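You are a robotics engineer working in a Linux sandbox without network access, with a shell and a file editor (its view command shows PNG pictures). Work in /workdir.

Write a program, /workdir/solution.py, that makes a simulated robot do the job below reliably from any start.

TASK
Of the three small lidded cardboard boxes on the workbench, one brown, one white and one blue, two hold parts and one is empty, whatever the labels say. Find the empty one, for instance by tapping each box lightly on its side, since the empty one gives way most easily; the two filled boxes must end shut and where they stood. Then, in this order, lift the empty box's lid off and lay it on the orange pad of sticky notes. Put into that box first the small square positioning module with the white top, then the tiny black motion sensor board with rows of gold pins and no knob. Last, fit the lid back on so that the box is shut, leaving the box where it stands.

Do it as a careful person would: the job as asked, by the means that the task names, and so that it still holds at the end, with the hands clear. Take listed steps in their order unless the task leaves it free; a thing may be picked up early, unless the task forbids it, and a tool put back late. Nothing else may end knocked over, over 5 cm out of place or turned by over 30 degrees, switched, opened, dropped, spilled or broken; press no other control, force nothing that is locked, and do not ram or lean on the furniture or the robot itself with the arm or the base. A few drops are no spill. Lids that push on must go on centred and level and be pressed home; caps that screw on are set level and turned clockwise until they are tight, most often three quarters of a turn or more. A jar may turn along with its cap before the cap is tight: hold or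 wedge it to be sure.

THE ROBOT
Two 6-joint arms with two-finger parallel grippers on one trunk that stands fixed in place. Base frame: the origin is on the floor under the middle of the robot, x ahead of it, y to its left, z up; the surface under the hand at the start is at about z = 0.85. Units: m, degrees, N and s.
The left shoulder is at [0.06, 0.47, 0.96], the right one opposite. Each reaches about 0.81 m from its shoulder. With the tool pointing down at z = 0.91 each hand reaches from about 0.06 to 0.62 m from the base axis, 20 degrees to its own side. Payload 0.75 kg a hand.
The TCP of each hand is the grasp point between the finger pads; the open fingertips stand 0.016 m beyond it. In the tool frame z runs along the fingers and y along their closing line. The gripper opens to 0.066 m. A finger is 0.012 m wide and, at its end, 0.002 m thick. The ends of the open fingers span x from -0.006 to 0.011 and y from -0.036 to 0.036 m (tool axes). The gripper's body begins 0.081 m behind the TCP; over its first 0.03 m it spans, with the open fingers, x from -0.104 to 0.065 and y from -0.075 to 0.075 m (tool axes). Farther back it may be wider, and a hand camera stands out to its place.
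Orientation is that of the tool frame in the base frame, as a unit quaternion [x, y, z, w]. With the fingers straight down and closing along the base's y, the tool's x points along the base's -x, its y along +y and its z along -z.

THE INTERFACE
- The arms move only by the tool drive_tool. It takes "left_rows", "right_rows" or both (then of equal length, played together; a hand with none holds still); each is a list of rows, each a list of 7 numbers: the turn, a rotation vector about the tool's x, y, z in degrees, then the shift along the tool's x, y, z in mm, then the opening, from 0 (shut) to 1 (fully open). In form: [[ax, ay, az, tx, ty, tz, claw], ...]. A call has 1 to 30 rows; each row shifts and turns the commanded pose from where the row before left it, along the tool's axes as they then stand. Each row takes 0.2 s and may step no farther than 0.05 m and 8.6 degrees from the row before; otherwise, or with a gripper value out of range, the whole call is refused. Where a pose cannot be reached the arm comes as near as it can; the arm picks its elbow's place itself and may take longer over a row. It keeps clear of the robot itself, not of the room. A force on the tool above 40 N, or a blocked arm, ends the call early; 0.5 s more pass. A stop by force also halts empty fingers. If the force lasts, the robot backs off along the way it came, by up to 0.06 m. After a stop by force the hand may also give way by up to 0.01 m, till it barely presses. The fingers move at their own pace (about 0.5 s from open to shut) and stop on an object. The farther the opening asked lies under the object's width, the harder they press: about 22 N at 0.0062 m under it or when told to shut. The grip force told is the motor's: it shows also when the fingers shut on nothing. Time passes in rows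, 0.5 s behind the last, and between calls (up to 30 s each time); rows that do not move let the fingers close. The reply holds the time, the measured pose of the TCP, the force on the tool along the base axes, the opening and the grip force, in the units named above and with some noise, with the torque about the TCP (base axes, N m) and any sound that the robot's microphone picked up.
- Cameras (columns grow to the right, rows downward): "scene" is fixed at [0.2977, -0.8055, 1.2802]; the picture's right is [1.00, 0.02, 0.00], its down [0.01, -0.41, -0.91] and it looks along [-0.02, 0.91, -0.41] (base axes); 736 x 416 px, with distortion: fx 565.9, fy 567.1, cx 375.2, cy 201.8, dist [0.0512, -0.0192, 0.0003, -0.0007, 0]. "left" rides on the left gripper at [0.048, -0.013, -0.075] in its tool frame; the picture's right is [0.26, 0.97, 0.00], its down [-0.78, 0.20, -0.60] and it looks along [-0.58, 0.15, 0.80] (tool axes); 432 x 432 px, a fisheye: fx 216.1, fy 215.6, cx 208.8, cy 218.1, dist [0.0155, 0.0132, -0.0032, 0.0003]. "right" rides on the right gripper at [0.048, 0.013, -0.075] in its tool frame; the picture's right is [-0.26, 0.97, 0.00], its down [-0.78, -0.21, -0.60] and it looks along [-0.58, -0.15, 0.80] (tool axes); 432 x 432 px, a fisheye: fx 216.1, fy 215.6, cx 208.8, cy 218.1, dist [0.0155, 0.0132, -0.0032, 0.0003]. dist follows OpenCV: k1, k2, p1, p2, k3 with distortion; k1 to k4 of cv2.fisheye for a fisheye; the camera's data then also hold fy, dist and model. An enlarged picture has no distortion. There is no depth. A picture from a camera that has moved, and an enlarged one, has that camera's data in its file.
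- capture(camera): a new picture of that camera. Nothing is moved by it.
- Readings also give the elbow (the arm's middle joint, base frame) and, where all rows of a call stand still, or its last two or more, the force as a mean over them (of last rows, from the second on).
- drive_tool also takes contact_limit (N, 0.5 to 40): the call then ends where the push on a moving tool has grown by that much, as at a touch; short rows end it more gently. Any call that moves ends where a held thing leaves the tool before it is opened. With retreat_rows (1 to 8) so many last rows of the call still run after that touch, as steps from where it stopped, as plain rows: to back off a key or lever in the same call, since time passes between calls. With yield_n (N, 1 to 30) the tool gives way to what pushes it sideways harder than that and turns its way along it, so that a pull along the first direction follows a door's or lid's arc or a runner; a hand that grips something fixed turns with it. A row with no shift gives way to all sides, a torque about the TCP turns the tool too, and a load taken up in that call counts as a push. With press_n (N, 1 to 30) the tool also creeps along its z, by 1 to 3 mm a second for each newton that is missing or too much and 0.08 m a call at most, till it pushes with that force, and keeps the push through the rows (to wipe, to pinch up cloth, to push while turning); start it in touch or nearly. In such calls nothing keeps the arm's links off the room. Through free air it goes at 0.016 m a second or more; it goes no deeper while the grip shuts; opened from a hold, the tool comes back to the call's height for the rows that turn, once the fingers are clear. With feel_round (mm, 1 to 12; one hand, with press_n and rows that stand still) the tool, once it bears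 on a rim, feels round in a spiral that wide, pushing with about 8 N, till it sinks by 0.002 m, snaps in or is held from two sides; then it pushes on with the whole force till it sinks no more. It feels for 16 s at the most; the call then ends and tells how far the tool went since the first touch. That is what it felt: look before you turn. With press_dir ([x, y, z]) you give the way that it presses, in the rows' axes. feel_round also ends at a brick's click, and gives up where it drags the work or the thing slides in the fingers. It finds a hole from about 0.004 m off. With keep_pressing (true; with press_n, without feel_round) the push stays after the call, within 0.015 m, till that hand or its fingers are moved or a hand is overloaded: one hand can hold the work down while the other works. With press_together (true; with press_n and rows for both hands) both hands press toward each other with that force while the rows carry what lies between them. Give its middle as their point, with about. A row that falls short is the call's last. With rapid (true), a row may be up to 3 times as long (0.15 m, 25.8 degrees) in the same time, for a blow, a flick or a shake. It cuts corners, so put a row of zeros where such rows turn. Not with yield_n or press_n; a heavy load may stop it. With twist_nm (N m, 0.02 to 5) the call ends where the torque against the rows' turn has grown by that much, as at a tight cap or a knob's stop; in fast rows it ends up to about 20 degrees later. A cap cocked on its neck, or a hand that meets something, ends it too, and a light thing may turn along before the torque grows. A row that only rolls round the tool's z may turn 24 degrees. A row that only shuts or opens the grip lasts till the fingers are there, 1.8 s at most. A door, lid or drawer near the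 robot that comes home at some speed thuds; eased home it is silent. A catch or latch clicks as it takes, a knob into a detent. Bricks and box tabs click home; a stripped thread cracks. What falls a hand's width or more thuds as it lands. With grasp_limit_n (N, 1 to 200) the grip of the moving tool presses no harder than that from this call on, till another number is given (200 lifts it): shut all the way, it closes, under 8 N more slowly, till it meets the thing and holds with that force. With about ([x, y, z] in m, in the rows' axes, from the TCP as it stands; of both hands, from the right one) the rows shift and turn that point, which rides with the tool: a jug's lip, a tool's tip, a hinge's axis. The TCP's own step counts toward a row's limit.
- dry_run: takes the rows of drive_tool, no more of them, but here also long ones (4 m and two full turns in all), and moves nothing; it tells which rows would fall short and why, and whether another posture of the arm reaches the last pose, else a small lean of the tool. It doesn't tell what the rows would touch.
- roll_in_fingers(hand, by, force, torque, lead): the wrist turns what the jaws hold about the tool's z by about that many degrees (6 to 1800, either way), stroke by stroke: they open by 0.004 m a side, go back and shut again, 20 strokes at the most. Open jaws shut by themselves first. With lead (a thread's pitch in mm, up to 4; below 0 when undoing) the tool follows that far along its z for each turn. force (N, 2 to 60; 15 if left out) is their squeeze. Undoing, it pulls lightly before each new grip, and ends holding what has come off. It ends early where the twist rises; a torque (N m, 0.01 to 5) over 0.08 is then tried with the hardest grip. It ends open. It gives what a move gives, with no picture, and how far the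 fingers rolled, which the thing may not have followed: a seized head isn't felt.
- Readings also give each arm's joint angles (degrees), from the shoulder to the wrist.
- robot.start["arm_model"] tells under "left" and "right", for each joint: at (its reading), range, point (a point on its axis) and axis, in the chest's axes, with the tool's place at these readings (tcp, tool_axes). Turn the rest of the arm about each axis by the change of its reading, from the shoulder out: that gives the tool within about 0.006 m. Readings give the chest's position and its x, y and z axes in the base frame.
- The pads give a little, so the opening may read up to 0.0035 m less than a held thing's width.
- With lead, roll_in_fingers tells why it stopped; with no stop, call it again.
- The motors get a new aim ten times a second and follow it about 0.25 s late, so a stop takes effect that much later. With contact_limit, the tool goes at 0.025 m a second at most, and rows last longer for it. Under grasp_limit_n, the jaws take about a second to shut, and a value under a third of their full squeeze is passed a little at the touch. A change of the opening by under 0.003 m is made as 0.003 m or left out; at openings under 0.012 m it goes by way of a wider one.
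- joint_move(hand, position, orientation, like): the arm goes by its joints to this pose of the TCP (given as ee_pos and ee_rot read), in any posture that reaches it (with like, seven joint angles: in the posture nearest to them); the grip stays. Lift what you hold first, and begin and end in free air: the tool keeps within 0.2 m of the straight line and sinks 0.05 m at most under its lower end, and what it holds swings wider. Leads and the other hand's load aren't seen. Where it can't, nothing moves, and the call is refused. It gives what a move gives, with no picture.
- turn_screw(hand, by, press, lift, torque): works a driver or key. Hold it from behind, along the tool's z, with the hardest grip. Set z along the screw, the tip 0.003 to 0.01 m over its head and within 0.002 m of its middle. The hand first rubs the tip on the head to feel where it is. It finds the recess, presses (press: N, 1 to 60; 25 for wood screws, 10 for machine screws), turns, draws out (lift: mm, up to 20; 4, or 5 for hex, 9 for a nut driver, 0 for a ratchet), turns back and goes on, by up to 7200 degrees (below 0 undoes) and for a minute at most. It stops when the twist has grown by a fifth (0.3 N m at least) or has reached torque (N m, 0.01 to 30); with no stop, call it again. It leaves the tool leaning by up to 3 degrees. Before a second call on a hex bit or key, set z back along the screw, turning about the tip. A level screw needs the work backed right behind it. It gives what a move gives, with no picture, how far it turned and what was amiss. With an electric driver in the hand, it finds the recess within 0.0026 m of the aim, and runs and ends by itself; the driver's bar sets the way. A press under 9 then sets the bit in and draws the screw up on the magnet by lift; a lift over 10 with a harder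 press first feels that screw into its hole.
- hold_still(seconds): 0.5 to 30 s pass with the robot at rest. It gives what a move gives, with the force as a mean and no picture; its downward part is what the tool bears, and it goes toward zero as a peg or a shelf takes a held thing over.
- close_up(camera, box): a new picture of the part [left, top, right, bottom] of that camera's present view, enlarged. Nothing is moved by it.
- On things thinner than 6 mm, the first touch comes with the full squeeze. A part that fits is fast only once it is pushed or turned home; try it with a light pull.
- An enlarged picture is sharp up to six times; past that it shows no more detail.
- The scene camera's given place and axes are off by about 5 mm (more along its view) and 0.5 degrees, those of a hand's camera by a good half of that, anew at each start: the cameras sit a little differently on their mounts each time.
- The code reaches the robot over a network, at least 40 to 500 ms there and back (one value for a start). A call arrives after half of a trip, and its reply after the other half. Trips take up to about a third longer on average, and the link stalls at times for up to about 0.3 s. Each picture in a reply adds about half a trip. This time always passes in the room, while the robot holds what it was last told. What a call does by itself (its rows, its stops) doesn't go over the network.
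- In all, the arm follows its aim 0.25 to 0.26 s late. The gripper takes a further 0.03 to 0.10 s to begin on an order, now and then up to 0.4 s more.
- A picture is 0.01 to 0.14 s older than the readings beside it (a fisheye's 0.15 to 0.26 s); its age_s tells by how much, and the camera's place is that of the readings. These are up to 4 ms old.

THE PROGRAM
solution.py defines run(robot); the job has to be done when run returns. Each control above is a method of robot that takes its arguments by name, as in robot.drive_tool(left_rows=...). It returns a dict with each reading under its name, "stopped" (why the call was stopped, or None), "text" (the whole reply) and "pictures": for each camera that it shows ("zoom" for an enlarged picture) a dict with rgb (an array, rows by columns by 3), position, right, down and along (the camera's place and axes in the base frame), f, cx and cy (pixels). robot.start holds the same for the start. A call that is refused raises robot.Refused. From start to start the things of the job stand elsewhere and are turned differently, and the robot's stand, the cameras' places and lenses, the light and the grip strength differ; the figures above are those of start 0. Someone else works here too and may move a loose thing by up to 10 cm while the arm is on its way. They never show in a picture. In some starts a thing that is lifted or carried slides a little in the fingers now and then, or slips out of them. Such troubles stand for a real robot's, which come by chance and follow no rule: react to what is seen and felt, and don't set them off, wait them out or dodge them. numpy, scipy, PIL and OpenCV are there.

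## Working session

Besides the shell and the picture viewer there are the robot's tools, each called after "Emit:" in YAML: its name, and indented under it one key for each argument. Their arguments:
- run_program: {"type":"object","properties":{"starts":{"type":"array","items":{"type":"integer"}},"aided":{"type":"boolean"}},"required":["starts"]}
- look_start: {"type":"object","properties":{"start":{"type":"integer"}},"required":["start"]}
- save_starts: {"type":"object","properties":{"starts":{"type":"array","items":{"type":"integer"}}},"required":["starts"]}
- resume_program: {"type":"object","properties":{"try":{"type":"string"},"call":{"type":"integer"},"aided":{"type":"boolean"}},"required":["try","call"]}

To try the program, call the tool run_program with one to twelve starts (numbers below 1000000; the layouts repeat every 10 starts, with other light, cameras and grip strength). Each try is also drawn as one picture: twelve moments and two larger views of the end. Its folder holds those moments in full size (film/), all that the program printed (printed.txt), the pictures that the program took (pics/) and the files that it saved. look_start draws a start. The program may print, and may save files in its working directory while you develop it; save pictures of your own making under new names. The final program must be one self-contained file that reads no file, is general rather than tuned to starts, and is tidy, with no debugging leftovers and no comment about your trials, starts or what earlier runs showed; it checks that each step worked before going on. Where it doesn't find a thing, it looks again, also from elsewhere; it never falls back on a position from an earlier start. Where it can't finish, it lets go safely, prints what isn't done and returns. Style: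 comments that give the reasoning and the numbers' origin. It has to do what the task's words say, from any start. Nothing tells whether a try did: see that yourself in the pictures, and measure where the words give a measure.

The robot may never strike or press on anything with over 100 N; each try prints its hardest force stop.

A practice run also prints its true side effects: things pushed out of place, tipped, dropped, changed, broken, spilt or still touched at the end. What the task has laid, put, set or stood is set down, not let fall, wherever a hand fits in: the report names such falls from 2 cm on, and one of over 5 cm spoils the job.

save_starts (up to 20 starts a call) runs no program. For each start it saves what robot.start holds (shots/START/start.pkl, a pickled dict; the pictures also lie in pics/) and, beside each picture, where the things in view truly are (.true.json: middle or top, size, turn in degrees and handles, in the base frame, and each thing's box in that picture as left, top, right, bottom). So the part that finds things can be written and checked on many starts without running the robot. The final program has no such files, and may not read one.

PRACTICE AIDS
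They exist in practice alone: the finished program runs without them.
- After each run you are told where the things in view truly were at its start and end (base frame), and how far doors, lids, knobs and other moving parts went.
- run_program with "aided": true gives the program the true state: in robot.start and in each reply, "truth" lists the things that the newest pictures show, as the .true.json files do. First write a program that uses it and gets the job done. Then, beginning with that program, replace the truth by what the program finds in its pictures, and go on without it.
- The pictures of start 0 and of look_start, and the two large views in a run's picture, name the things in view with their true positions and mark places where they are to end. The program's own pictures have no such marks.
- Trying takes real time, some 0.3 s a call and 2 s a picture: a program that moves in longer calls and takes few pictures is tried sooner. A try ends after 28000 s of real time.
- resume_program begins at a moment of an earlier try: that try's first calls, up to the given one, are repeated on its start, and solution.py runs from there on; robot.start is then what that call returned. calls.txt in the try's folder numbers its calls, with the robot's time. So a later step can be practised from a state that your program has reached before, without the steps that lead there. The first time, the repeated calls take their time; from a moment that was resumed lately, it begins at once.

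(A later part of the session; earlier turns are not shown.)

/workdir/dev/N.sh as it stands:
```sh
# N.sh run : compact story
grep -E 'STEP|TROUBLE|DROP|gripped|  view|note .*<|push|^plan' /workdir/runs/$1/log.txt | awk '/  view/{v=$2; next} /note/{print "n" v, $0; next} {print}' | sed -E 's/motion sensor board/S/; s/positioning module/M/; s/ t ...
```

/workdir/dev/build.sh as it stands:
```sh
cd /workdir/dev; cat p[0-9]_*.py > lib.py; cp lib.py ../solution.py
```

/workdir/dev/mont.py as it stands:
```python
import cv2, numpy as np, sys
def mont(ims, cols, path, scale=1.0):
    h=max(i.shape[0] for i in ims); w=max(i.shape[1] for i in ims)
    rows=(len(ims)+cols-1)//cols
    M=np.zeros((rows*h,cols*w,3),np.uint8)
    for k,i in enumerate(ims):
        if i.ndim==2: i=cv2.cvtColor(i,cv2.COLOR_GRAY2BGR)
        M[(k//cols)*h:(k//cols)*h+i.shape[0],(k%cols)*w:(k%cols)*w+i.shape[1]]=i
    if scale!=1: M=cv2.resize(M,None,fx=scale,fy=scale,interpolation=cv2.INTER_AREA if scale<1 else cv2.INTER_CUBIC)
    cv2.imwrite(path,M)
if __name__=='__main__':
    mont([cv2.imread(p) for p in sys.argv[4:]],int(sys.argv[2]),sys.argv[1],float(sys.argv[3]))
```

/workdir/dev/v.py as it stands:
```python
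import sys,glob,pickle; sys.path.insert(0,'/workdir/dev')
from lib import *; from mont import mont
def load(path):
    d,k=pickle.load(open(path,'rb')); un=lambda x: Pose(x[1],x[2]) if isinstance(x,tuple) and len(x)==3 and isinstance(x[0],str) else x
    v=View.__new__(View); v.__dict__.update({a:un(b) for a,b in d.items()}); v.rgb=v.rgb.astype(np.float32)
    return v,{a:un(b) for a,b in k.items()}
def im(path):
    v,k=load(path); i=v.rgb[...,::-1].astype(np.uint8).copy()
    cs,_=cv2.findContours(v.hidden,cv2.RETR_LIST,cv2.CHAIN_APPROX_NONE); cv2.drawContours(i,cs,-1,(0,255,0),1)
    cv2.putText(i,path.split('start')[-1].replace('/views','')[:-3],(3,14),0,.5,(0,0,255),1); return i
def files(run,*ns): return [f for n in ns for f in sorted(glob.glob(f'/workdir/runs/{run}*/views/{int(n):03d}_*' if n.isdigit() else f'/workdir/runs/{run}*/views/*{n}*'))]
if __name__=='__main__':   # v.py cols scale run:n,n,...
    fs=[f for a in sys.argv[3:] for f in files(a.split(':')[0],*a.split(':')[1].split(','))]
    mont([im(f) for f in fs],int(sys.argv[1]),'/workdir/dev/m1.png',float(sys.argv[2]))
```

Emit:
run_program:
  starts: [21,104,141,114,151,122,156,140,138,142]

```text
start 21: the program ran to its end; ended at 563 s after 375 calls; force stops 0; side effects: none; picture: runs/043_start21/film.png
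truly, at the start (base frame, m): box lid middle [0.38, 0.039, 0.869], turned -90.0 degrees; sticky notes middle [0.293, -0.118, 0.855], turned 144.0 degrees; positioning module middle [0.432, 0.132, 0.853], turned -139.0 degrees; parts box middle [0.38, 0.039, 0.861], turned -90.0 degrees; motion sensor board middle [0.378, -0.123, 0.856], turned 39.0 degrees; box lid middle [0.28, 0.199, 0.869], turned -90.0 degrees; parts box middle [0.28, 0.199, 0.861], turned -90.0 degrees; box lid middle [0.25, 0.039, 0.869], turned -90.0 degrees; parts box middle [0.25, 0.039, 0.861], turned -90.0 degrees; black lead middle [0.499, -0.083, 0.864]; encoder knob middle [0.509, -0.031, 0.875], turned to 0.0 degrees (shut 0.0, open 360.0); red lead middle [0.503, 0.095, 0.865]; rotary encoder middle [0.513, -0.031, 0.859], turned -87.0 degrees; charger board middle [0.516, -0.01, 0.854], turned -89.0 degrees; servo lead middle [0.561, -0.118, 0.856]; display module middle [0.513, 0.016, 0.854], turned -88.0 degrees
truly, at the end (base frame, m): box lid middle [0.378, 0.038, 0.869], turned -90.0 degrees; sticky notes middle [0.293, -0.118, 0.855], turned 144.0 degrees; positioning module middle [0.379, 0.03, 0.855], turned -180.0 degrees; parts box middle [0.379, 0.039, 0.861], turned -90.0 degrees; motion sensor board middle [0.379, 0.058, 0.858], turned 99.0 degrees; box lid middle [0.28, 0.199, 0.869], turned -90.0 degrees; parts box middle [0.28, 0.199, 0.861], turned -90.0 degrees; brass tip cleaner middle [0.56, -0.56, 0.863], turned -90.0 degrees; solder wire middle [0.538, -0.652, 0.876]; soldering iron middle [0.629, -0.475, 0.891], turned 0.0 degrees; iron cord middle [0.551, -0.632, 0.857]; solder spool middle [0.57, -0.655, 0.888], turned to -0.0 degrees (shut 0.0,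 open 360.0); solder reel stand middle [0.57, -0.655, 0.874], turned -90.0 degrees; header board middle [0.63, -0.345, 0.858], turned -90.0 degrees; servo plug middle [0.573, -0.236, 0.853], turned 0.0 degrees; iron rest middle [0.657, -0.475, 0.876], turned -90.0 degrees
truly, parts that move: encoder knob turns from 0 (shut) to 360 (open) degrees: 0 at the start, 0 to 0 on the way, 0 at the end; solder spool turns from 0 (shut) to 360 (open) degrees: -0 at the start, -0 to -0 on the way, -0 at the end; plus contact spring slides from 0 (shut) to 2 (open) mm: -0 at the start, -0 to -0 on the way, -0 at the end; servo tester switch turns from -12 (shut) to 12 (open) degrees: -12 at the start, -12 to -12 on the way, -12 at the end; servo tester dial turns from -90 (shut) to 90 (open) degrees: 0 at the start, 0 to 0 on the way, 0 at the end; meter dial turns from -60 (shut) to 60 (open) degrees: -60 at the start, -60 to -60 on the way, -60 at the end
The white box is empty.
Trouble: the right arm was stopped: stopped in row 11 (right hand): the held thing left the tool; the commanded pose is now the measured one.
Done: both parts are in the white box, and it is shut.

start 104: the program ran to its end; ended at 365 s after 246 calls; force stops 0; side effects: none; picture: runs/043_start104/film.png
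truly, at the start (base frame, m): 
truly, at the end (base frame, m): box lid middle [0.378, 0.111, 0.869], turned -90.0 degrees; sticky notes middle [0.315, -0.007, 0.855], turned -66.0 degrees; positioning module middle [0.38, 0.101, 0.855], turned 179.0 degrees; parts box middle [0.379, 0.111, 0.861], turned -90.0 degrees; motion sensor board middle [0.377, 0.125, 0.858], turned -91.0 degrees; box lid middle [0.28, 0.271, 0.869], turned -90.0 degrees; parts box middle [0.28, 0.271, 0.861], turned -90.0 degrees; probe lead middle [0.542, 0.424, 0.857]; brass tip cleaner middle [0.56, -0.61, 0.863], turned -90.0 degrees; soldering iron middle [0.629, -0.525, 0.891], turned 0.0 degrees; probe lead middle [0.61, 0.395, 0.86]; box lid middle [0.25, 0.111, 0.869], turned -90.0 degrees; parts box middle [0.25, 0.111, 0.861], turned -90.0 degrees; solder wire middle [0.538, -0.702, 0.876]; header board middle [0.63, -0.395, 0.858], turned -90.0 degrees; iron cord middle [0.551, -0.682, 0.857]
The white box is empty.
Done: both parts are in the white box, and it is shut.

start 141: the program ran to its end; ended at 485 s after 327 calls; force stops 0; side effects: none; picture: runs/043_start141/film.png
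truly, at the start (base frame, m): 
truly, at the end (base frame, m): box lid middle [0.379, 0.039, 0.869], turned -90.0 degrees; sticky notes middle [0.293, -0.118, 0.855], turned 144.0 degrees; positioning module middle [0.379, 0.028, 0.855], turned 180.0 degrees; parts box middle [0.379, 0.039, 0.861], turned -90.0 degrees; motion sensor board middle [0.382, 0.055, 0.858], turned 3.0 degrees; box lid middle [0.28, 0.199, 0.869], turned -90.0 degrees; parts box middle [0.28, 0.199, 0.861], turned -90.0 degrees; brass tip cleaner middle [0.56, -0.56, 0.863], turned -90.0 degrees; solder wire middle [0.538, -0.652, 0.876]; soldering iron middle [0.629, -0.475, 0.891], turned 0.0 degrees; iron cord middle [0.551, -0.632, 0.857]; solder spool middle [0.57, -0.655, 0.888], turned to -0.0 degrees (shut 0.0, open 360.0); solder reel stand middle [0.57, -0.655, 0.874], turned -90.0 degrees; header board middle [0.63, -0.345, 0.858], turned -90.0 degrees; servo plug middle [0.573, -0.236, 0.853], turned 0.0 degrees; iron rest middle [0.657, -0.475, 0.876], turned -90.0 degrees
truly, parts that move: solder spool turns from 0 (shut) to 360 (open) degrees: -0 at the start, -0 to -0 on the way, -0 at the end; encoder knob turns from 0 (shut) to 360 (open) degrees: 0 at the start, 0 to 0 on the way, 0 at the end; plus contact spring slides from 0 (shut) to 2 (open) mm: -0 at the start, -0 to -0 on the way, -0 at the end; servo tester switch turns from -12 (shut) to 12 (open) degrees: -12 at the start, -12 to -12 on the way, -12 at the end; servo tester dial turns from -90 (shut) to 90 (open) degrees: 0 at the start, 0 to 0 on the way, 0 at the end; meter dial turns from -60 (shut) to 60 (open) degrees: -60 at the start, -60 to -60 on the way, -60 at the end
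The white box is empty.
Done: both parts are in the white box, and it is shut.

start 114: the program ran to its end; ended at 405 s after 267 calls; force stops 0; side effects: none; picture: runs/043_start114/film.png
truly, at the start (base frame, m): box lid middle [0.38, 0.111, 0.869], turned -90.0 degrees; sticky notes middle [0.315, -0.007, 0.855], turned -66.0 degrees; positioning module middle [0.406, 0.225, 0.853], turned 170.0 degrees; parts box middle [0.38, 0.111, 0.861], turned -90.0 degrees; motion sensor board middle [0.399, -0.03, 0.856], turned -120.0 degrees; box lid middle [0.28, 0.271, 0.869], turned -90.0 degrees; parts box middle [0.28, 0.271, 0.861], turned -90.0 degrees; box lid middle [0.25, 0.111, 0.869], turned -90.0 degrees; parts box middle [0.25, 0.111, 0.861], turned -90.0 degrees; encoder knob middle [0.509, -0.081, 0.875], turned to 0.0 degrees (shut 0.0, open 360.0); display module middle [0.513, -0.034, 0.854], turned -88.0 degrees; red lead middle [0.503, 0.045, 0.865]; black lead middle [0.499, -0.133, 0.864]; rotary encoder middle [0.512, -0.081, 0.859], turned -87.0 degrees; probe lead middle [0.542, 0.424, 0.857]; charger board middle [0.516, -0.06, 0.854], turned -89.0 degrees
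truly, at the end (base frame, m): box lid middle [0.379, 0.111, 0.869], turned -90.0 degrees; sticky notes middle [0.315, -0.007, 0.855], turned -66.0 degrees; positioning module middle [0.379, 0.102, 0.855], turned 180.0 degrees; parts box middle [0.38, 0.111, 0.861], turned -90.0 degrees; motion sensor board middle [0.377, 0.124, 0.858], turned -91.0 degrees; box lid middle [0.28, 0.271, 0.869], turned -90.0 degrees; parts box middle [0.28, 0.271, 0.861], turned -90.0 degrees; probe lead middle [0.542, 0.424, 0.857]; brass tip cleaner middle [0.56, -0.61, 0.863], turned -90.0 degrees; soldering iron middle [0.629, -0.525, 0.891], turned 0.0 degrees; probe lead middle [0.61, 0.395, 0.86]; box lid middle [0.25, 0.111, 0.869], turned -90.0 degrees; servo plug middle [0.573, -0.286, 0.853], turned 0.0 degrees; parts box middle [0.25, 0.111, 0.861], turned -90.0 degrees; header board middle [0.63, -0.395, 0.858], turned -90.0 degrees; iron cord middle [0.551, -0.682, 0.857]
truly, parts that move: encoder knob turns from 0 (shut) to 360 (open) degrees: 0 at the start, 0 to 0 on the way, 0 at the end; meter dial turns from -60 (shut) to 60 (open) degrees: -60 at the start, -60 to -60 on the way, -60 at the end
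The white box is empty.
Trouble: the positioning module is not where it was expected.
Done: both parts are in the white box, and it is shut.

start 151: the program ran to its end; ended at 1300 s after 552 calls; force stops 0; side effects: none; picture: runs/043_start151/film.png
truly, at the start (base frame, m): 
truly, at the end (base frame, m): box lid middle [0.343, 0.016, 0.854], turned -91.0 degrees; sticky notes middle [0.294, -0.118, 0.855], turned 145.0 degrees; positioning module middle [0.42, -0.018, 0.853], turned -75.0 degrees; parts box middle [0.419, 0.039, 0.861], turned -108.0 degrees; motion sensor board middle [0.362, 0.005, 0.857], turned -89.0 degrees; box lid middle [0.28, 0.199, 0.869], turned -90.0 degrees; parts box middle [0.28, 0.199, 0.861], turned -90.0 degrees; probe lead middle [0.542, 0.474, 0.857]; brass tip cleaner middle [0.56, -0.56, 0.863], turned -90.0 degrees; solder wire middle [0.538, -0.652, 0.876]; soldering iron middle [0.629, -0.475, 0.891], turned 0.0 degrees; iron cord middle [0.552, -0.632, 0.857]; probe lead middle [0.61, 0.445, 0.86]; solder spool middle [0.57, -0.655, 0.888], turned to -0.0 degrees (shut 0.0, open 360.0); solder reel stand middle [0.57, -0.655, 0.874], turned -90.0 degrees; test probe middle [0.615, 0.315, 0.857], turned -90.0 degrees
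truly, parts that move: encoder knob turns from 0 (shut) to 360 (open) degrees: 0 at the start, 0 to 0 on the way, 0 at the end; solder spool turns from 0 (shut) to 360 (open) degrees: -0 at the start, -0 to -0 on the way, -0 at the end; plus contact spring slides from 0 (shut) to 2 (open) mm: -0 at the start, -0 to -0 on the way, -0 at the end; servo tester switch turns from -12 (shut) to 12 (open) degrees: -12 at the start, -12 to -12 on the way, -12 at the end; servo tester dial turns from -90 (shut) to 90 (open) degrees: 0 at the start, 0 to 0 on the way, 0 at the end; meter dial turns from -60 (shut) to 60 (open) degrees: -60 at the start, -60 to -60 on the way, -60 at the end
The white box is empty.
Trouble: the right arm was stopped: stopped in row 10 (right hand): the held thing left the tool; the commanded pose is now the measured one.
Trouble: there is no way to get at the white lid.
Trouble: there is no way to get at the white lid.
Trouble: there is no way to get at the white lid.
Trouble: there is no way to get at the white lid.
Trouble: there is no way to get at the white lid.
Trouble: there is no way to get at the white lid.
Trouble: there is no way to get at the white lid.
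Trouble: there is no way to get at the white lid.
Trouble: there is no way to get at the white lid.
Trouble: there is no way to get at the white lid.
Trouble: there is no way to get at the white lid.
Giving up (no success in 12 tries). Not done: fit the lid back on.

start 122: the program ran to its end; ended at 509 s after 318 calls; force stops 0; side effects: none; picture: runs/043_start122/film.png
truly, at the start (base frame, m): 
truly, at the end (base frame, m): box lid middle [0.38, -0.04, 0.869], turned -90.0 degrees; sticky notes middle [0.312, -0.309, 0.855], turned 141.0 degrees; positioning module middle [0.38, -0.05, 0.855], turned 89.0 degrees; parts box middle [0.381, -0.039, 0.861], turned -90.0 degrees; motion sensor board middle [0.38, -0.026, 0.858], turned 90.0 degrees; brass tip cleaner middle [0.56, -0.51, 0.863], turned -90.0 degrees; solder wire middle [0.538, -0.602, 0.876]; iron cord middle [0.552, -0.582, 0.857]; solder spool middle [0.57, -0.605, 0.888], turned to -0.0 degrees (shut 0.0, open 360.0); box lid middle [0.28, 0.121, 0.869], turned -90.0 degrees; soldering iron middle [0.629, -0.425, 0.891], turned 0.0 degrees; parts box middle [0.28, 0.121, 0.861], turned -90.0 degrees; solder reel stand middle [0.57, -0.605, 0.874], turned -90.0 degrees; red lead middle [0.503, 0.145, 0.865]; header board middle [0.63, -0.295, 0.858], turned -90.0 degrees; iron rest middle [0.657, -0.425, 0.876], turned -90.0 degrees
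truly, parts that move: solder spool turns from 0 (shut) to 360 (open) degrees: -0 at the start, -0 to -0 on the way, -0 at the end; servo tester switch turns from -12 (shut) to 12 (open) degrees: -12 at the start, -12 to -12 on the way, -12 at the end; servo tester dial turns from -90 (shut) to 90 (open) degrees: 0 at the start, 0 to 0 on the way, 0 at the end; encoder knob turns from 0 (shut) to 360 (open) degrees: 0 at the start, 0 to 0 on the way, 0 at the end
The white box is empty.
Done: both parts are in the white box, and it is shut.

start 156: the program ran to its end; ended at 545 s after 297 calls; force stops 0; side effects: none; picture: runs/043_start156/film.png
truly, at the start (base frame, m): box lid middle [0.38, 0.191, 0.869], turned -90.0 degrees; sticky notes middle [0.305, 0.008, 0.855], turned -172.0 degrees; positioning module middle [0.421, 0.283, 0.853], turned -79.0 degrees; parts box middle [0.38, 0.191, 0.861], turned -90.0 degrees; motion sensor board middle [0.407, 0.111, 0.856], turned 137.0 degrees; brass tip cleaner middle [0.56, -0.56, 0.863], turned -90.0 degrees; soldering iron middle [0.629, -0.475, 0.891], turned 0.0 degrees; solder wire middle [0.538, -0.652, 0.876]; iron cord middle [0.552, -0.632, 0.857]; solder spool middle [0.57, -0.655, 0.888], turned to -0.0 degrees (shut 0.0, open 360.0); box lid middle [0.28, 0.351, 0.869], turned -90.0 degrees; box lid middle [0.25, 0.191, 0.869], turned -90.0 degrees; solder reel stand middle [0.57, -0.655, 0.874], turned -90.0 degrees; parts box middle [0.28, 0.351, 0.861], turned -90.0 degrees; header board middle [0.63, -0.345, 0.858], turned -90.0 degrees; iron rest middle [0.657, -0.475, 0.876], turned -90.0 degrees
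truly, at the end (base frame, m): box lid middle [0.38, 0.191, 0.869], turned -90.0 degrees; sticky notes middle [0.305, 0.008, 0.855], turned -172.0 degrees; positioning module middle [0.381, 0.182, 0.855], turned -90.0 degrees; parts box middle [0.381, 0.191, 0.861], turned -90.0 degrees; box lid middle [0.28, 0.351, 0.869], turned -90.0 degrees; parts box middle [0.28, 0.351, 0.861], turned -90.0 degrees; box lid middle [0.25, 0.191, 0.869], turned -90.0 degrees; parts box middle [0.25, 0.191, 0.861], turned -90.0 degrees; probe lead middle [0.542, 0.474, 0.857]; brass tip cleaner middle [0.56, -0.56, 0.863], turned -90.0 degrees; soldering iron middle [0.629, -0.475, 0.891], turned 0.0 degrees; solder wire middle [0.538, -0.652, 0.876]; iron cord middle [0.552, -0.632, 0.857]; probe lead middle [0.61, 0.445, 0.86]; solder spool middle [0.57, -0.655, 0.888], turned to -0.0 degrees (shut 0.0, open 360.0); solder reel stand middle [0.57, -0.655, 0.874], turned -90.0 degrees
truly, parts that move: solder spool turns from 0 (shut) to 360 (open) degrees: -0 at the start, -0 to -0 on the way, -0 at the end
The white box is empty.
Trouble: the left arm was stopped: stopped in row 7 (left hand): the held thing left the tool; the commanded pose is now the measured one.
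Done: both parts are in the white box, and it is shut.

start 140: the program ran to its end; ended at 459 s after 279 calls; force stops 0; side effects: none; picture: runs/043_start140/film.png
truly, at the start (base frame, m): 
truly, at the end (base frame, m): box lid middle [0.43, -0.017, 0.869], turned -90.0 degrees; sticky notes middle [0.384, -0.257, 0.855], turned 122.0 degrees; positioning module middle [0.433, -0.033, 0.855], turned 1.0 degrees; parts box middle [0.431, -0.016, 0.861], turned -90.0 degrees; motion sensor board middle [0.431, 0.002, 0.858], turned 93.0 degrees; box lid middle [0.33, 0.143, 0.869], turned -90.0 degrees; parts box middle [0.33, 0.143, 0.861], turned -90.0 degrees; probe lead middle [0.592, 0.524, 0.857]; solder wire middle [0.588, -0.602, 0.876]; brass tip cleaner middle [0.61, -0.51, 0.863], turned -90.0 degrees; iron cord middle [0.601, -0.582, 0.857]; solder spool middle [0.62, -0.605, 0.888], turned to -0.0 degrees (shut 0.0, open 360.0); soldering iron middle [0.679, -0.425, 0.891], turned 0.0 degrees; solder reel stand middle [0.62, -0.605, 0.874], turned -90.0 degrees; probe lead middle [0.66, 0.495, 0.86]; test probe middle [0.665, 0.365, 0.857], turned -90.0 degrees
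truly, parts that move: solder spool turns from 0 (shut) to 360 (open) degrees: -0 at the start, -0 to -0 on the way, -0 at the end; encoder knob turns from 0 (shut) to 360 (open) degrees: 0 at the start, 0 to 0 on the way, 0 at the end; servo tester switch turns from -12 (shut) to 12 (open) degrees: -12 at the start, -12 to -12 on the way, -12 at the end; servo tester dial turns from -90 (shut) to 90 (open) degrees: 0 at the start, 0 to 0 on the way, 0 at the end
The white box is empty.
Done: both parts are in the white box, and it is shut.

start 138: the program ran to its end; ended at 417 s after 266 calls; force stops 0; side effects: none; picture: runs/043_start138/film.png
truly, at the start (base frame, m): box lid middle [0.38, 0.195, 0.869], turned -90.0 degrees; sticky notes middle [0.293, 0.091, 0.855], turned -40.0 degrees; positioning module middle [0.418, 0.274, 0.853], turned 63.0 degrees; parts box middle [0.38, 0.195, 0.861], turned -90.0 degrees; brass tip cleaner middle [0.56, -0.56, 0.863], turned -90.0 degrees; soldering iron middle [0.629, -0.475, 0.891], turned 0.0 degrees; solder wire middle [0.538, -0.652, 0.876]; iron cord middle [0.552, -0.632, 0.857]; solder spool middle [0.57, -0.655, 0.888], turned to -0.0 degrees (shut 0.0, open 360.0); solder reel stand middle [0.57, -0.655, 0.874], turned -90.0 degrees; box lid middle [0.28, 0.355, 0.869], turned -90.0 degrees; header board middle [0.63, -0.345, 0.858], turned -90.0 degrees; iron rest middle [0.657, -0.475, 0.876], turned -90.0 degrees; parts box middle [0.28, 0.355, 0.861], turned -90.0 degrees; box lid middle [0.25, 0.195, 0.869], turned -90.0 degrees; parts box middle [0.25, 0.195, 0.861], turned -90.0 degrees
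truly, at the end (base frame, m): box lid middle [0.381, 0.196, 0.869], turned -89.0 degrees; sticky notes middle [0.293, 0.091, 0.855], turned -40.0 degrees; positioning module middle [0.38, 0.206, 0.855], turned 91.0 degrees; parts box middle [0.382, 0.195, 0.861], turned -89.0 degrees; motion sensor board middle [0.383, 0.178, 0.858], turned 1.0 degrees; box lid middle [0.28, 0.355, 0.869], turned -90.0 degrees; parts box middle [0.28, 0.355, 0.861], turned -90.0 degrees; box lid middle [0.25, 0.195, 0.869], turned -90.0 degrees; parts box middle [0.25, 0.195, 0.861], turned -90.0 degrees; probe lead middle [0.542, 0.474, 0.857]; brass tip cleaner middle [0.56, -0.56, 0.863], turned -90.0 degrees; solder wire middle [0.538, -0.652, 0.876]; soldering iron middle [0.629, -0.475, 0.891], turned 0.0 degrees; iron cord middle [0.552, -0.632, 0.857]; probe lead middle [0.61, 0.445, 0.86]; solder spool middle [0.57, -0.655, 0.888], turned to -0.0 degrees (shut 0.0, open 360.0)
truly, parts that move: solder spool turns from 0 (shut) to 360 (open) degrees: -0 at the start, -0 to -0 on the way, -0 at the end; encoder knob turns from 0 (shut) to 360 (open) degrees: 0 at the start, 0 to 0 on the way, 0 at the end; servo tester switch turns from -12 (shut) to 12 (open) degrees: -12 at the start, -12 to -12 on the way, -12 at the end; servo tester dial turns from -90 (shut) to 90 (open) degrees: 0 at the start, 0 to 0 on the way, 0 at the end; minus contact spring slides from 0 (shut) to 2 (open) mm: -0 at the start, -0 to -0 on the way, -0 at the end
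The white box is empty.
Done: both parts are in the white box, and it is shut.

start 142: the program ran to its end; ended at 548 s after 316 calls; force stops 0; side effects: none; picture: runs/043_start142/film.png
truly, at the start (base frame, m): box lid middle [0.38, -0.039, 0.869], turned -90.0 degrees; sticky notes middle [0.312, -0.309, 0.855], turned 141.0 degrees; positioning module middle [0.434, -0.06, 0.853], turned 85.0 degrees; parts box middle [0.38, -0.039, 0.861], turned -90.0 degrees; motion sensor board middle [0.426, -0.271, 0.856], turned 142.0 degrees; probe lead middle [0.542, 0.524, 0.857]; probe lead middle [0.61, 0.495, 0.86]; soldering iron middle [0.629, -0.425, 0.891], turned 0.0 degrees; brass tip cleaner middle [0.56, -0.51, 0.863], turned -90.0 degrees; test probe middle [0.615, 0.365, 0.857], turned -90.0 degrees; iron cord middle [0.551, -0.582, 0.857]; header board middle [0.63, -0.295, 0.858], turned -90.0 degrees; solder spool middle [0.57, -0.605, 0.888], turned to -0.0 degrees (shut 0.0, open 360.0); meter dial middle [0.69, 0.55, 0.89], turned to -60.0 degrees (shut -60.0, open 60.0); test probe middle [0.665, 0.365, 0.857], turned -90.0 degrees; servo plug middle [0.573, -0.186, 0.853], turned 0.0 degrees
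truly, at the end (base frame, m): box lid middle [0.38, -0.039, 0.869], turned -91.0 degrees; sticky notes middle [0.312, -0.309, 0.855], turned 141.0 degrees; positioning module middle [0.379, -0.048, 0.855], turned 89.0 degrees; parts box middle [0.38, -0.038, 0.861], turned -91.0 degrees; motion sensor board middle [0.38, -0.021, 0.858], turned 179.0 degrees; brass tip cleaner middle [0.56, -0.51, 0.863], turned -90.0 degrees; iron cord middle [0.551, -0.582, 0.857]; solder spool middle [0.57, -0.605, 0.888], turned to -0.0 degrees (shut 0.0, open 360.0); box lid middle [0.28, 0.121, 0.869], turned -90.0 degrees; soldering iron middle [0.629, -0.425, 0.891], turned 0.0 degrees; parts box middle [0.28, 0.121, 0.861], turned -90.0 degrees; solder reel stand middle [0.57, -0.605, 0.874], turned -90.0 degrees; red lead middle [0.503, 0.145, 0.865]; header board middle [0.63, -0.295, 0.858], turned -90.0 degrees; iron rest middle [0.657, -0.425, 0.876], turned -90.0 degrees; servo plug middle [0.573, -0.186, 0.853], turned 0.0 degrees
truly, parts that move: solder spool turns from 0 (shut) to 360 (open) degrees: -0 at the start, -0 to -0 on the way, -0 at the end; meter dial turns from -60 (shut) to 60 (open) degrees: -60 at the start, -60 to -60 on the way, -60 at the end; encoder knob turns from 0 (shut) to 360 (open) degrees: 0 at the start, 0 to 0 on the way, 0 at the end; servo tester switch turns from -12 (shut) to 12 (open) degrees: -12 at the start, -12 to -12 on the way, -12 at the end; servo tester dial turns from -90 (shut) to 90 (open) degrees: 0 at the start, 0 to 0 on the way, 0 at the end
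The white box is empty.
Trouble: the motion sensor board is not where it was expected.
Done: both parts are in the white box, and it is shut.
```

```bash
cd /workdir/dev; sh N.sh 043_start151 1500 | head -9; awk '/STEP shut/{c++} c==1' ../runs/043_start151/log.txt | grep -v -E '^    |  force' | cut -c1-160 | head -60; ls ../runs/043_start151/film
```

```text
STEP survey 0|n2 white lid <[378 40 873] yaw 90|n3 white lid <[381 41 874. ] yaw 90|n4 white lid <[379 39 873] yaw 90|n6 white lid <[378 42 880] yaw 86|n7 white lid <[376 40 872] yaw 86|n8 white lid <[378 36 871] yaw 85|n12 brown lid <[282 197 870] yaw 89|n15 M <[432 130 859] yaw 39|n23 pad of sticky notes <[ 286 -120. 860] yaw 56|n25 S <[ 374 -126 862] yaw 131|n42 blue lid <[247 29. 872] yaw 92|
STEP open_if_empty white box 215|plan white lid 31 right <[379 37 867] yaw -89 10|n43 white lid <[379 39 873] yaw 91|n44 white lid <[379. 37 873] yaw 91|gripped white lid 48 <[-1 0 -7] yaw 179|n47 white box <[379 37 870] yaw 90|n49 pad of sticky notes <[ 293 -118 858] yaw 53|n50 white lid <[ 293 -116. 868] yaw 54|n50 white lid <[ 293 -116. 868] yaw 54|
STEP put_in M white box 294|plan M 4 left <[432 130 854] yaw -140 37|n51 M <[432 132 858] yaw 40|n52 M <[432 132 858] yaw 40|gripped M 22 <[ 0 -0 -5] yaw 179|n55 white box <[380 40 871] yaw 89|n56 white box <[380 40 871] yaw 89|
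STEP put_in S white box 379|plan S 12 right <[ 374 -126 853] yaw -48 19|n57 S <[ 374 -121 862] yaw 130|n58 S <[ 375. -122 861] yaw 130|gripped S 17 <[ 1 0 -7] yaw -179|n61 white box <[377 36 870] yaw 89|n62 white box <[379 37 872] yaw 90|
STEP shut white box 476|plan white lid 34 right <[ 293 -115 862] yaw -125 6|n63 white lid <[ 294 -115. 868] yaw 54|n64 white lid <[ 293 -115 868] yaw 54|gripped white lid 47 <[-1 -1. -4] yaw 179|n67 white box <[379 39 870] yaw 91|n68 white box <[380 39 873] yaw 91|!! right arm was stopped: stopped in row 10 (right hand): the held thing left the tool; the commanded pose is now the measured one|
STEP shut white box 570|n139 white lid <[270 191 852] yaw -91|plan white lid 201 left <[272 191 849. ] yaw -95 -5|!!re is no way to get at the white lid|
STEP shut white box 1127|plan white lid 201 left <[272 191 849. ] yaw -95 -5|!!re is no way to get at the white lid|
STEP shut white box 1174|plan white lid 201 left <[272 191 849. ] yaw -95 -5|!!re is no way to get at the white lid|
STEP shut white box 476.50
plan white lid 34.27 right <[ 293.9 -115.7  862.5] yaw -125.7 tilt [ 8.7 12. ]> 6.21
  miss [2.9 2.1 2.2] 0
  view 63 look white lid
  note white lid <[ 294.4 -115.   868.7] yaw 54.5 tilt [0.7 0.4]> right level [-2.5  0.2] rise -1.75
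  miss [0.4 1.1 1.7] 0
  view 64 look white lid
  note white lid <[ 293.8 -115.7  868.4] yaw 54.3 tilt [-0.4  0.4]> right level [-1.9  0.1] rise -2.16
  again white lid <[-1.5  0.8  0. ] yaw -0.1 tilt [0. 0.]>
roll right -5.42
  miss [0.6 1.9 0.9] 0
  miss [-0.5 -0.1  0.4] 0
  miss [ 0.9 -0.3 -0.3] 0
gripped white lid 47.80 <[-1.1 -1.  -4.5] yaw 179.7 tilt [-14.9   0. ]>
  miss [ 0.  -0.1  1.4] 1
  miss [0.3 0.5 1.1] 0
  view 65 held white lid
regard white lid <[ 0.7 -0.1 -0.5] yaw -0.4 tilt [-0.5 -0.1]>
  miss [-0.5  0.5 -0.1] 0
  view 66 held white lid
regard white lid <[-0.1  0.   0.1] yaw 0.0 tilt [ 0. -0.]>
  view 67 look white box
  note white box <[379.1  39.1 870.9] yaw 91.0 tilt [ 0.  -0.7]> right level [-2.1  0.7] rise -2.07
  waiting [ 0.  -0.2  1.5] 0.00
  miss [-0.4  0.  -3.5] 0
  view 68 look white box
  note white box <[380.9  39.2 873.3] yaw 91.9 tilt [ 0.2 -0. ]> right level [-2.3  0.7] rise -3.92
  again white box <[ 0.7 -2.   0. ] yaw 0.9 tilt [0. 0.]>
roll right -6.03
  view 69 held white lid
regard white lid <[ 0.1 -0.  -0.1] yaw 0.0 tilt [-0.   0.1]>
  miss [ 0.1 -1.7 11. ] 0
  miss [0.2 0.3 0.5] 0
  waiting [0.1 0.2 0.4] 0.00
  miss [-0.1  0.5  1.5] 0
  miss [-0.9 -1.8 -3.6] 0
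  miss [ 0.1 -0.5 -0.2] 0
  waiting [0.2 0.3 0.3] 0.00
  miss [0.7 0.1 2.8] 0
  miss [ 0.3 -0.4  1.3] 0
  miss [0.7 0.5 0.7] 0
  miss [ 0.7 -0.4  0.7] 1
  waiting [-0.4 -0.1  2.2] 0.30
  waiting [0.1 0.1 0.4] 0.00
  waiting [0.4 0.1 0. ] 0.00
  miss [-0.1 -0.8 -0.3] 1
TROUBLE the right arm was stopped: stopped in row 10 (right hand): the held thing left the tool; the commanded pose is now the measured one
00_0s.png
01_49s.png
02_90s.png
03_151s.png
04_217s.png
05_300s.png
06_422s.png
07_582s.png
08_773s.png
09_955s.png
10_1128s.png
11_1300s.png
```

View /workdir/runs/043_start151/film.png

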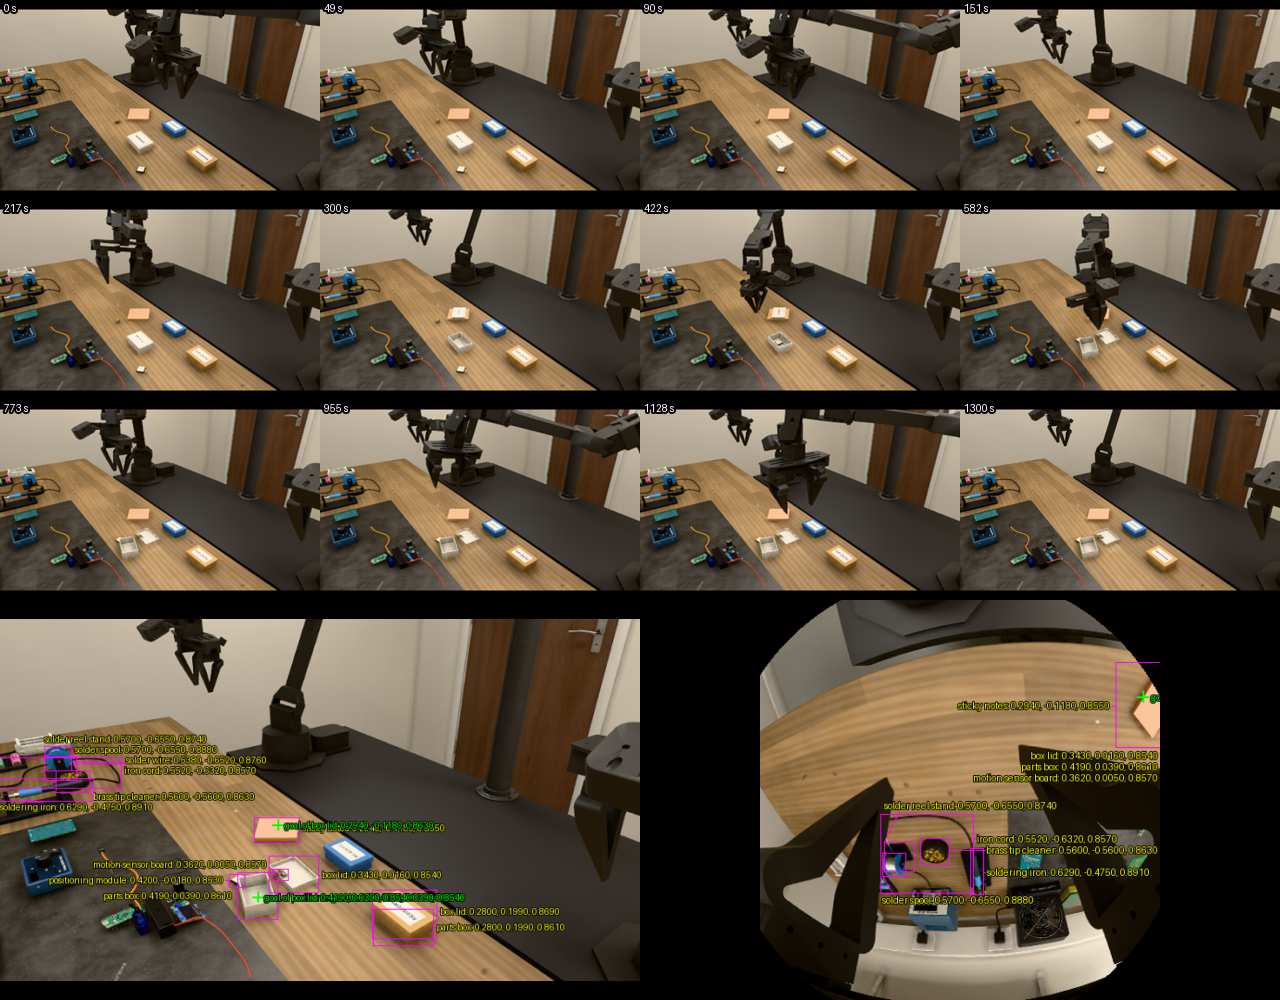

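```bash
cd /workdir/dev && awk '/view 69 /{c=1} c' ../runs/043_start151/log.txt | grep -v -E '^    ' | cut -c1-100 | head -48 | tr '\n' '|'; echo; head -3 ../runs/043_start151/calls.txt | cut -c1-200;  awk '{ if ($0 ~ / 5[3-7][0-9](\.[0-9])? s/) print }' ../runs/043_start151/calls.txt | cut -c1-220 | head -40; python3 v.py 4 0.7 043_start151:62,67,68,69,70,71,72,139
```

```text
  view 69 held white lid|regard white lid <[ 0.1 -0.  -0.1] yaw 0.0 tilt [-0.   0.1]>|  force 4.62 523.69|  force 2.77 523.68|  miss [ 0.1 -1.7 11. ] 0|  force 1.24 520.19|  force 2.23 520.19|  miss [0.2 0.3 0.5] 0|  force 15.21 518.54|  force 13.08 518.10|  waiting [0.1 0.2 0.4] 0.00|  force 10.49 518.36|  miss [-0.1  0.5  1.5] 0|  force 0.84 520.79|  force 0.99 520.79|  miss [-0.9 -1.8 -3.6] 0|  force 5.85 518.90|  force 10.27 518.85|  miss [ 0.1 -0.5 -0.2] 0|  force 3.69 526.07|  force 6.95 526.04|  waiting [0.2 0.3 0.3] 0.00|  force 6.77 526.10|  miss [0.7 0.1 2.8] 0|  force 4.84 526.05|  force 4.89 525.94|  miss [ 0.3 -0.4  1.3] 0|  force 5.68 526.12|  force 5.76 526.03|  miss [0.7 0.5 0.7] 0|  force 16.14 532.05|  force 15.25 531.83|  miss [ 0.7 -0.4  0.7] 1|  force 20.38 585.91|  force 23.04 586.12|  waiting [-0.4 -0.1  2.2] 0.30|  force 20.37 586.34|  waiting [0.1 0.1 0.4] 0.00|  force 17.48 586.26|  waiting [0.4 0.1 0. ] 0.00|  force 15.24 586.46|  miss [-0.1 -0.8 -0.3] 1|  force 14.56 570.54|TROUBLE the right arm was stopped: stopped in row 10 (right hand): the held thing left the tool; the|STEP shut white box 570.90|  force 20.82 576.31|  force 21.43 575.70|  miss [ -2.1  -2.6 -18. ] 1|
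1 1.8 s joint_move
2 4.0 s joint_move
3 6.4 s drive_tool
298 532.3 s drive_tool
299 533.4 s drive_tool
300 535.8 s drive_tool
301 536.8 s drive_tool
302 537.8 s drive_tool
303 540.2 s drive_tool
304 541.3 s drive_tool
305 543.7 s drive_tool
306 544.7 s drive_tool
307 547.2 s drive_tool
308 548.2 s drive_tool
309 549.2 s drive_tool
310 551.6 s drive_tool
311 552.7 s drive_tool
312 555.1 s drive_tool
313 556.1 s drive_tool
314 558.6 s drive_tool
315 559.6 s drive_tool
316 563.0 s drive_tool
317 564.5 s drive_tool
318 565.5 s drive_tool
319 566.6 s drive_tool
320 567.6 s drive_tool
321 570.9 s drive_tool
322 573.8 s drive_tool
323 574.8 s drive_tool
324 575.9 s joint_move
325 577.3 s drive_tool
326 578.4 s drive_tool
327 579.4 s drive_tool
```

View /workdir/dev/m1.png

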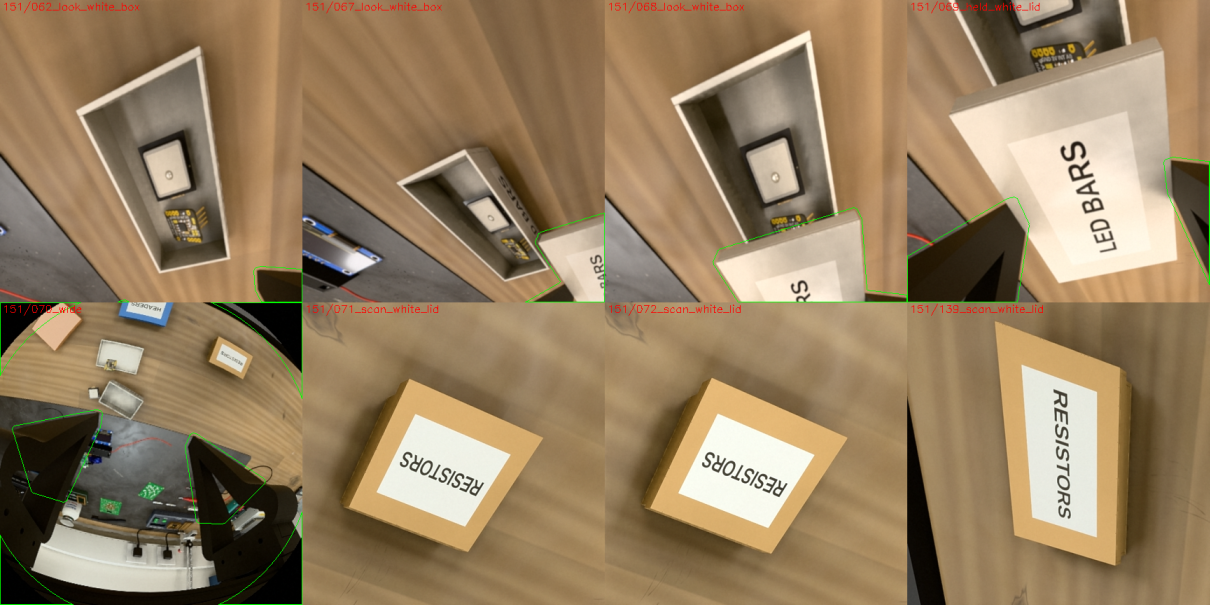

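```bash
cd /workdir/dev && awk '/view 139 /{c=1} c' ../runs/043_start151/log.txt | head -30 | grep -E 'fit|note' | awk '{print $NF}' | tr '\n' ' '; cat > e_peek.py <<'EOF'
import numpy as np, cv2
def run(robot):
    s = robot.start
    print({k: s[k] for k in s if k.startswith('right_') and 'joint' not in k})
    def truth(r):
        for t in r.get('truth', []):
            if any(w in str(t) for w in ('box', 'module', 'sensor')) and 'display' not in str(t): print(str(t)[:260])
    r = robot.capture(camera='right'); cv2.imwrite('hand.png', r['pictures']['right']['rgb'][..., ::-1]); truth(r)
    r = robot.capture(camera='scene'); cv2.imwrite('scene.png', r['pictures']['scene']['rgb'][..., ::-1])
    r = robot.close_up(camera='scene', box=[370, 150, 490, 250]); cv2.imwrite('zoom.png', r['pictures']['zoom']['rgb'][..., ::-1])
    r = robot.close_up(camera='right', box=[90, 60, 330, 300]); cv2.imwrite('hzoom.png', r['pictures']['zoom']['rgb'][..., ::-1])
EOF
cp e_peek.py ../solution.py
```

```text
0.30 0.74 0.74 0.86 0.74 0.83 0.89 0.89 0.89 0.89 0.89 1.00 1.00 1.00 1.00 1.00 0.89 0.89 0.89 0.89 0.89 1.00 1.00 1.00 1.00 1.00 0.60 0.60 0.60 
```

Emit:
resume_program:
  try: "043_start151"
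  call: 320
  aided: true

```text
start 151: the program ran to its end; ended at 570 s after 4 calls; force stops 0; side effects: parts box lid is still touched; picture: runs/044_start151/film.png
truly, at the start (base frame, m): 
truly, at the end (base frame, m): 
truly, parts that move: encoder knob turns from 0 (shut) to 360 (open) degrees: 0 at the start, 0 to 0 on the way, 0 at the end; solder spool turns from 0 (shut) to 360 (open) degrees: -0 at the start, -0 to -0 on the way, -0 at the end; servo tester switch turns from -12 (shut) to 12 (open) degrees: -12 at the start, -12 to -12 on the way, -12 at the end; servo tester dial turns from -90 (shut) to 90 (open) degrees: 0 at the start, 0 to 0 on the way, 0 at the end
{'right_ee_pos': [0.3909, 0.0484, 0.8918], 'right_ee_rot': [-0.679, 0.721, 0.115, 0.083], 'right_ft_force': [-8.5, -11.3, -3.1], 'right_mean force': [-9.48, -12.45, -4.14], 'right_torque': [0.25, -0.15, -0.05], 'right_grip_width': 0.0481, 'right_grip_force': 6.8, 'right_elbow': [0.221, -0.249, 1.0971]}
```

```bash
cd /workdir/dev && sh build.sh && python3 - <<'EOF'
import cv2
from mont import mont
d='/workdir/runs/044_start151/'
mont([cv2.imread(d+n+'.png') for n in ('hand','hzoom','zoom','scene')],2,'m1.png',1.0)
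EOF
```

```text
(no output)
```

View /workdir/dev/m1.png

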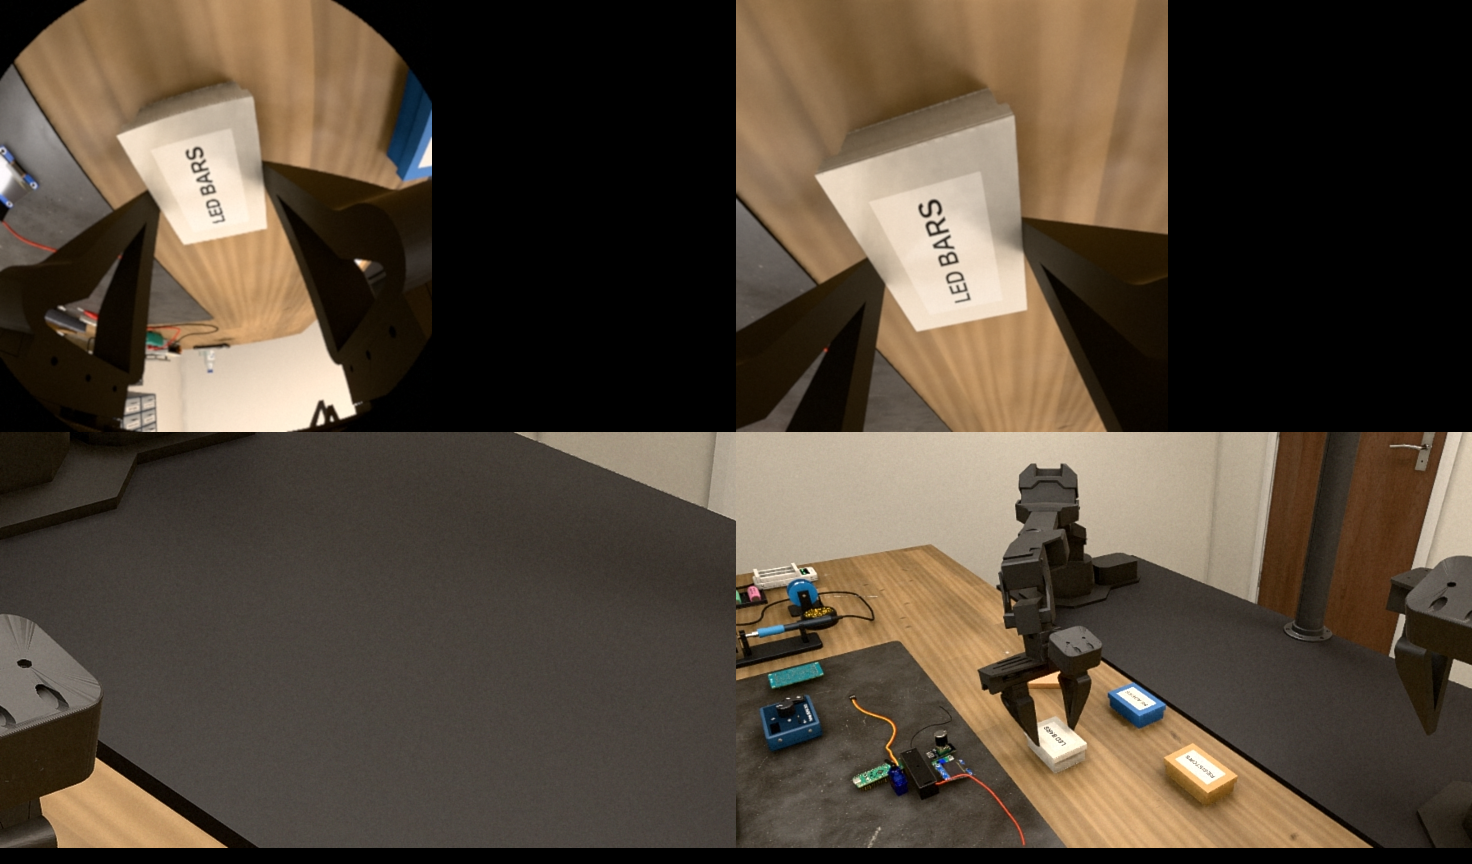

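```bash
cd /workdir/dev && sed -i 's/box=\[370, 150, 490, 250\]/box=[275, 268, 375, 348]/' e_peek.py && cp e_peek.py ../solution.py
```

```text
(no output)
```

Emit:
resume_program:
  try: "043_start151"
  call: 320

```text
start 151: the program ran to its end; ended at 570 s after 4 calls; force stops 0; side effects: parts box lid is still touched; picture: runs/045_start151/film.png
truly, at the start (base frame, m): 
truly, at the end (base frame, m): 
{'right_ee_pos': [0.3909, 0.0484, 0.8918], 'right_ee_rot': [-0.679, 0.721, 0.115, 0.083], 'right_ft_force': [-8.5, -11.3, -3.1], 'right_mean force': [-9.48, -12.45, -4.14], 'right_torque': [0.25, -0.15, -0.05], 'right_grip_width': 0.0481, 'right_grip_force': 6.8, 'right_elbow': [0.221, -0.249, 1.0971]}
```

Emit:
resume_program:
  try: "043_start151"
  call: 321

```text
start 151: the program ran to its end; ended at 573 s after 4 calls; force stops 0; side effects: parts box was pushed out of place; parts box lid is still touched; picture: runs/046_start151/film.png
truly, at the start (base frame, m): 
truly, at the end (base frame, m): 
{'right_ee_pos': [0.3812, 0.037, 0.8951], 'right_ee_rot': [-0.677, 0.721, 0.117, 0.087], 'right_ft_force': [-8.4, -11.2, -2.8], 'right_torque': [0.33, -0.11, -0.03], 'right_grip_width': 0.0313, 'right_grip_force': 0.0, 'right_elbow': [0.2119, -0.261, 1.123]}
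```

Emit:
resume_program:
  try: "043_start151"
  call: 315

```text
start 151: the program ran to its end; ended at 562 s after 4 calls; force stops 0; side effects: parts box lid is still touched; picture: runs/047_start151/film.png
truly, at the start (base frame, m): 
truly, at the end (base frame, m): 
truly, parts that move: encoder knob turns from 0 (shut) to 360 (open) degrees: 0 at the start, 0 to 0 on the way, 0 at the end; solder spool turns from 0 (shut) to 360 (open) degrees: -0 at the start, -0 to -0 on the way, -0 at the end; servo tester switch turns from -12 (shut) to 12 (open) degrees: -12 at the start, -12 to -12 on the way, -12 at the end; servo tester dial turns from -90 (shut) to 90 (open) degrees: 0 at the start, 0 to 0 on the way, 0 at the end
{'right_ee_pos': [0.3791, 0.0376, 0.9002], 'right_ee_rot': [-0.677, 0.703, 0.096, 0.193], 'right_ft_force': [8.4, 13.0, 2.3], 'right_mean force': [8.0, 12.7, 1.51], 'right_torque': [-0.33, 0.11, 0.05], 'right_grip_width': 0.0478, 'right_grip_force': 7.7, 'right_elbow': [0.189, -0.28, 1.1631]}
```

```bash
cd /workdir/dev && sh build.sh && ls -d ../runs/04[4-9]* && python3 - <<'EOF'
import cv2,glob
from mont import mont
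ds=sorted(glob.glob('/workdir/runs/04[5-9]_start151'))
ds=[ds[2],ds[0],ds[1]]
mont([cv2.resize(cv2.imread(d+'/'+n+'.png'),(520,432)) for n in ('zoom','hzoom') for d in ds],3,'m1.png',1.0)
EOF
```

```text
../runs/044_start151
../runs/045_start151
../runs/046_start151
../runs/047_start151
```

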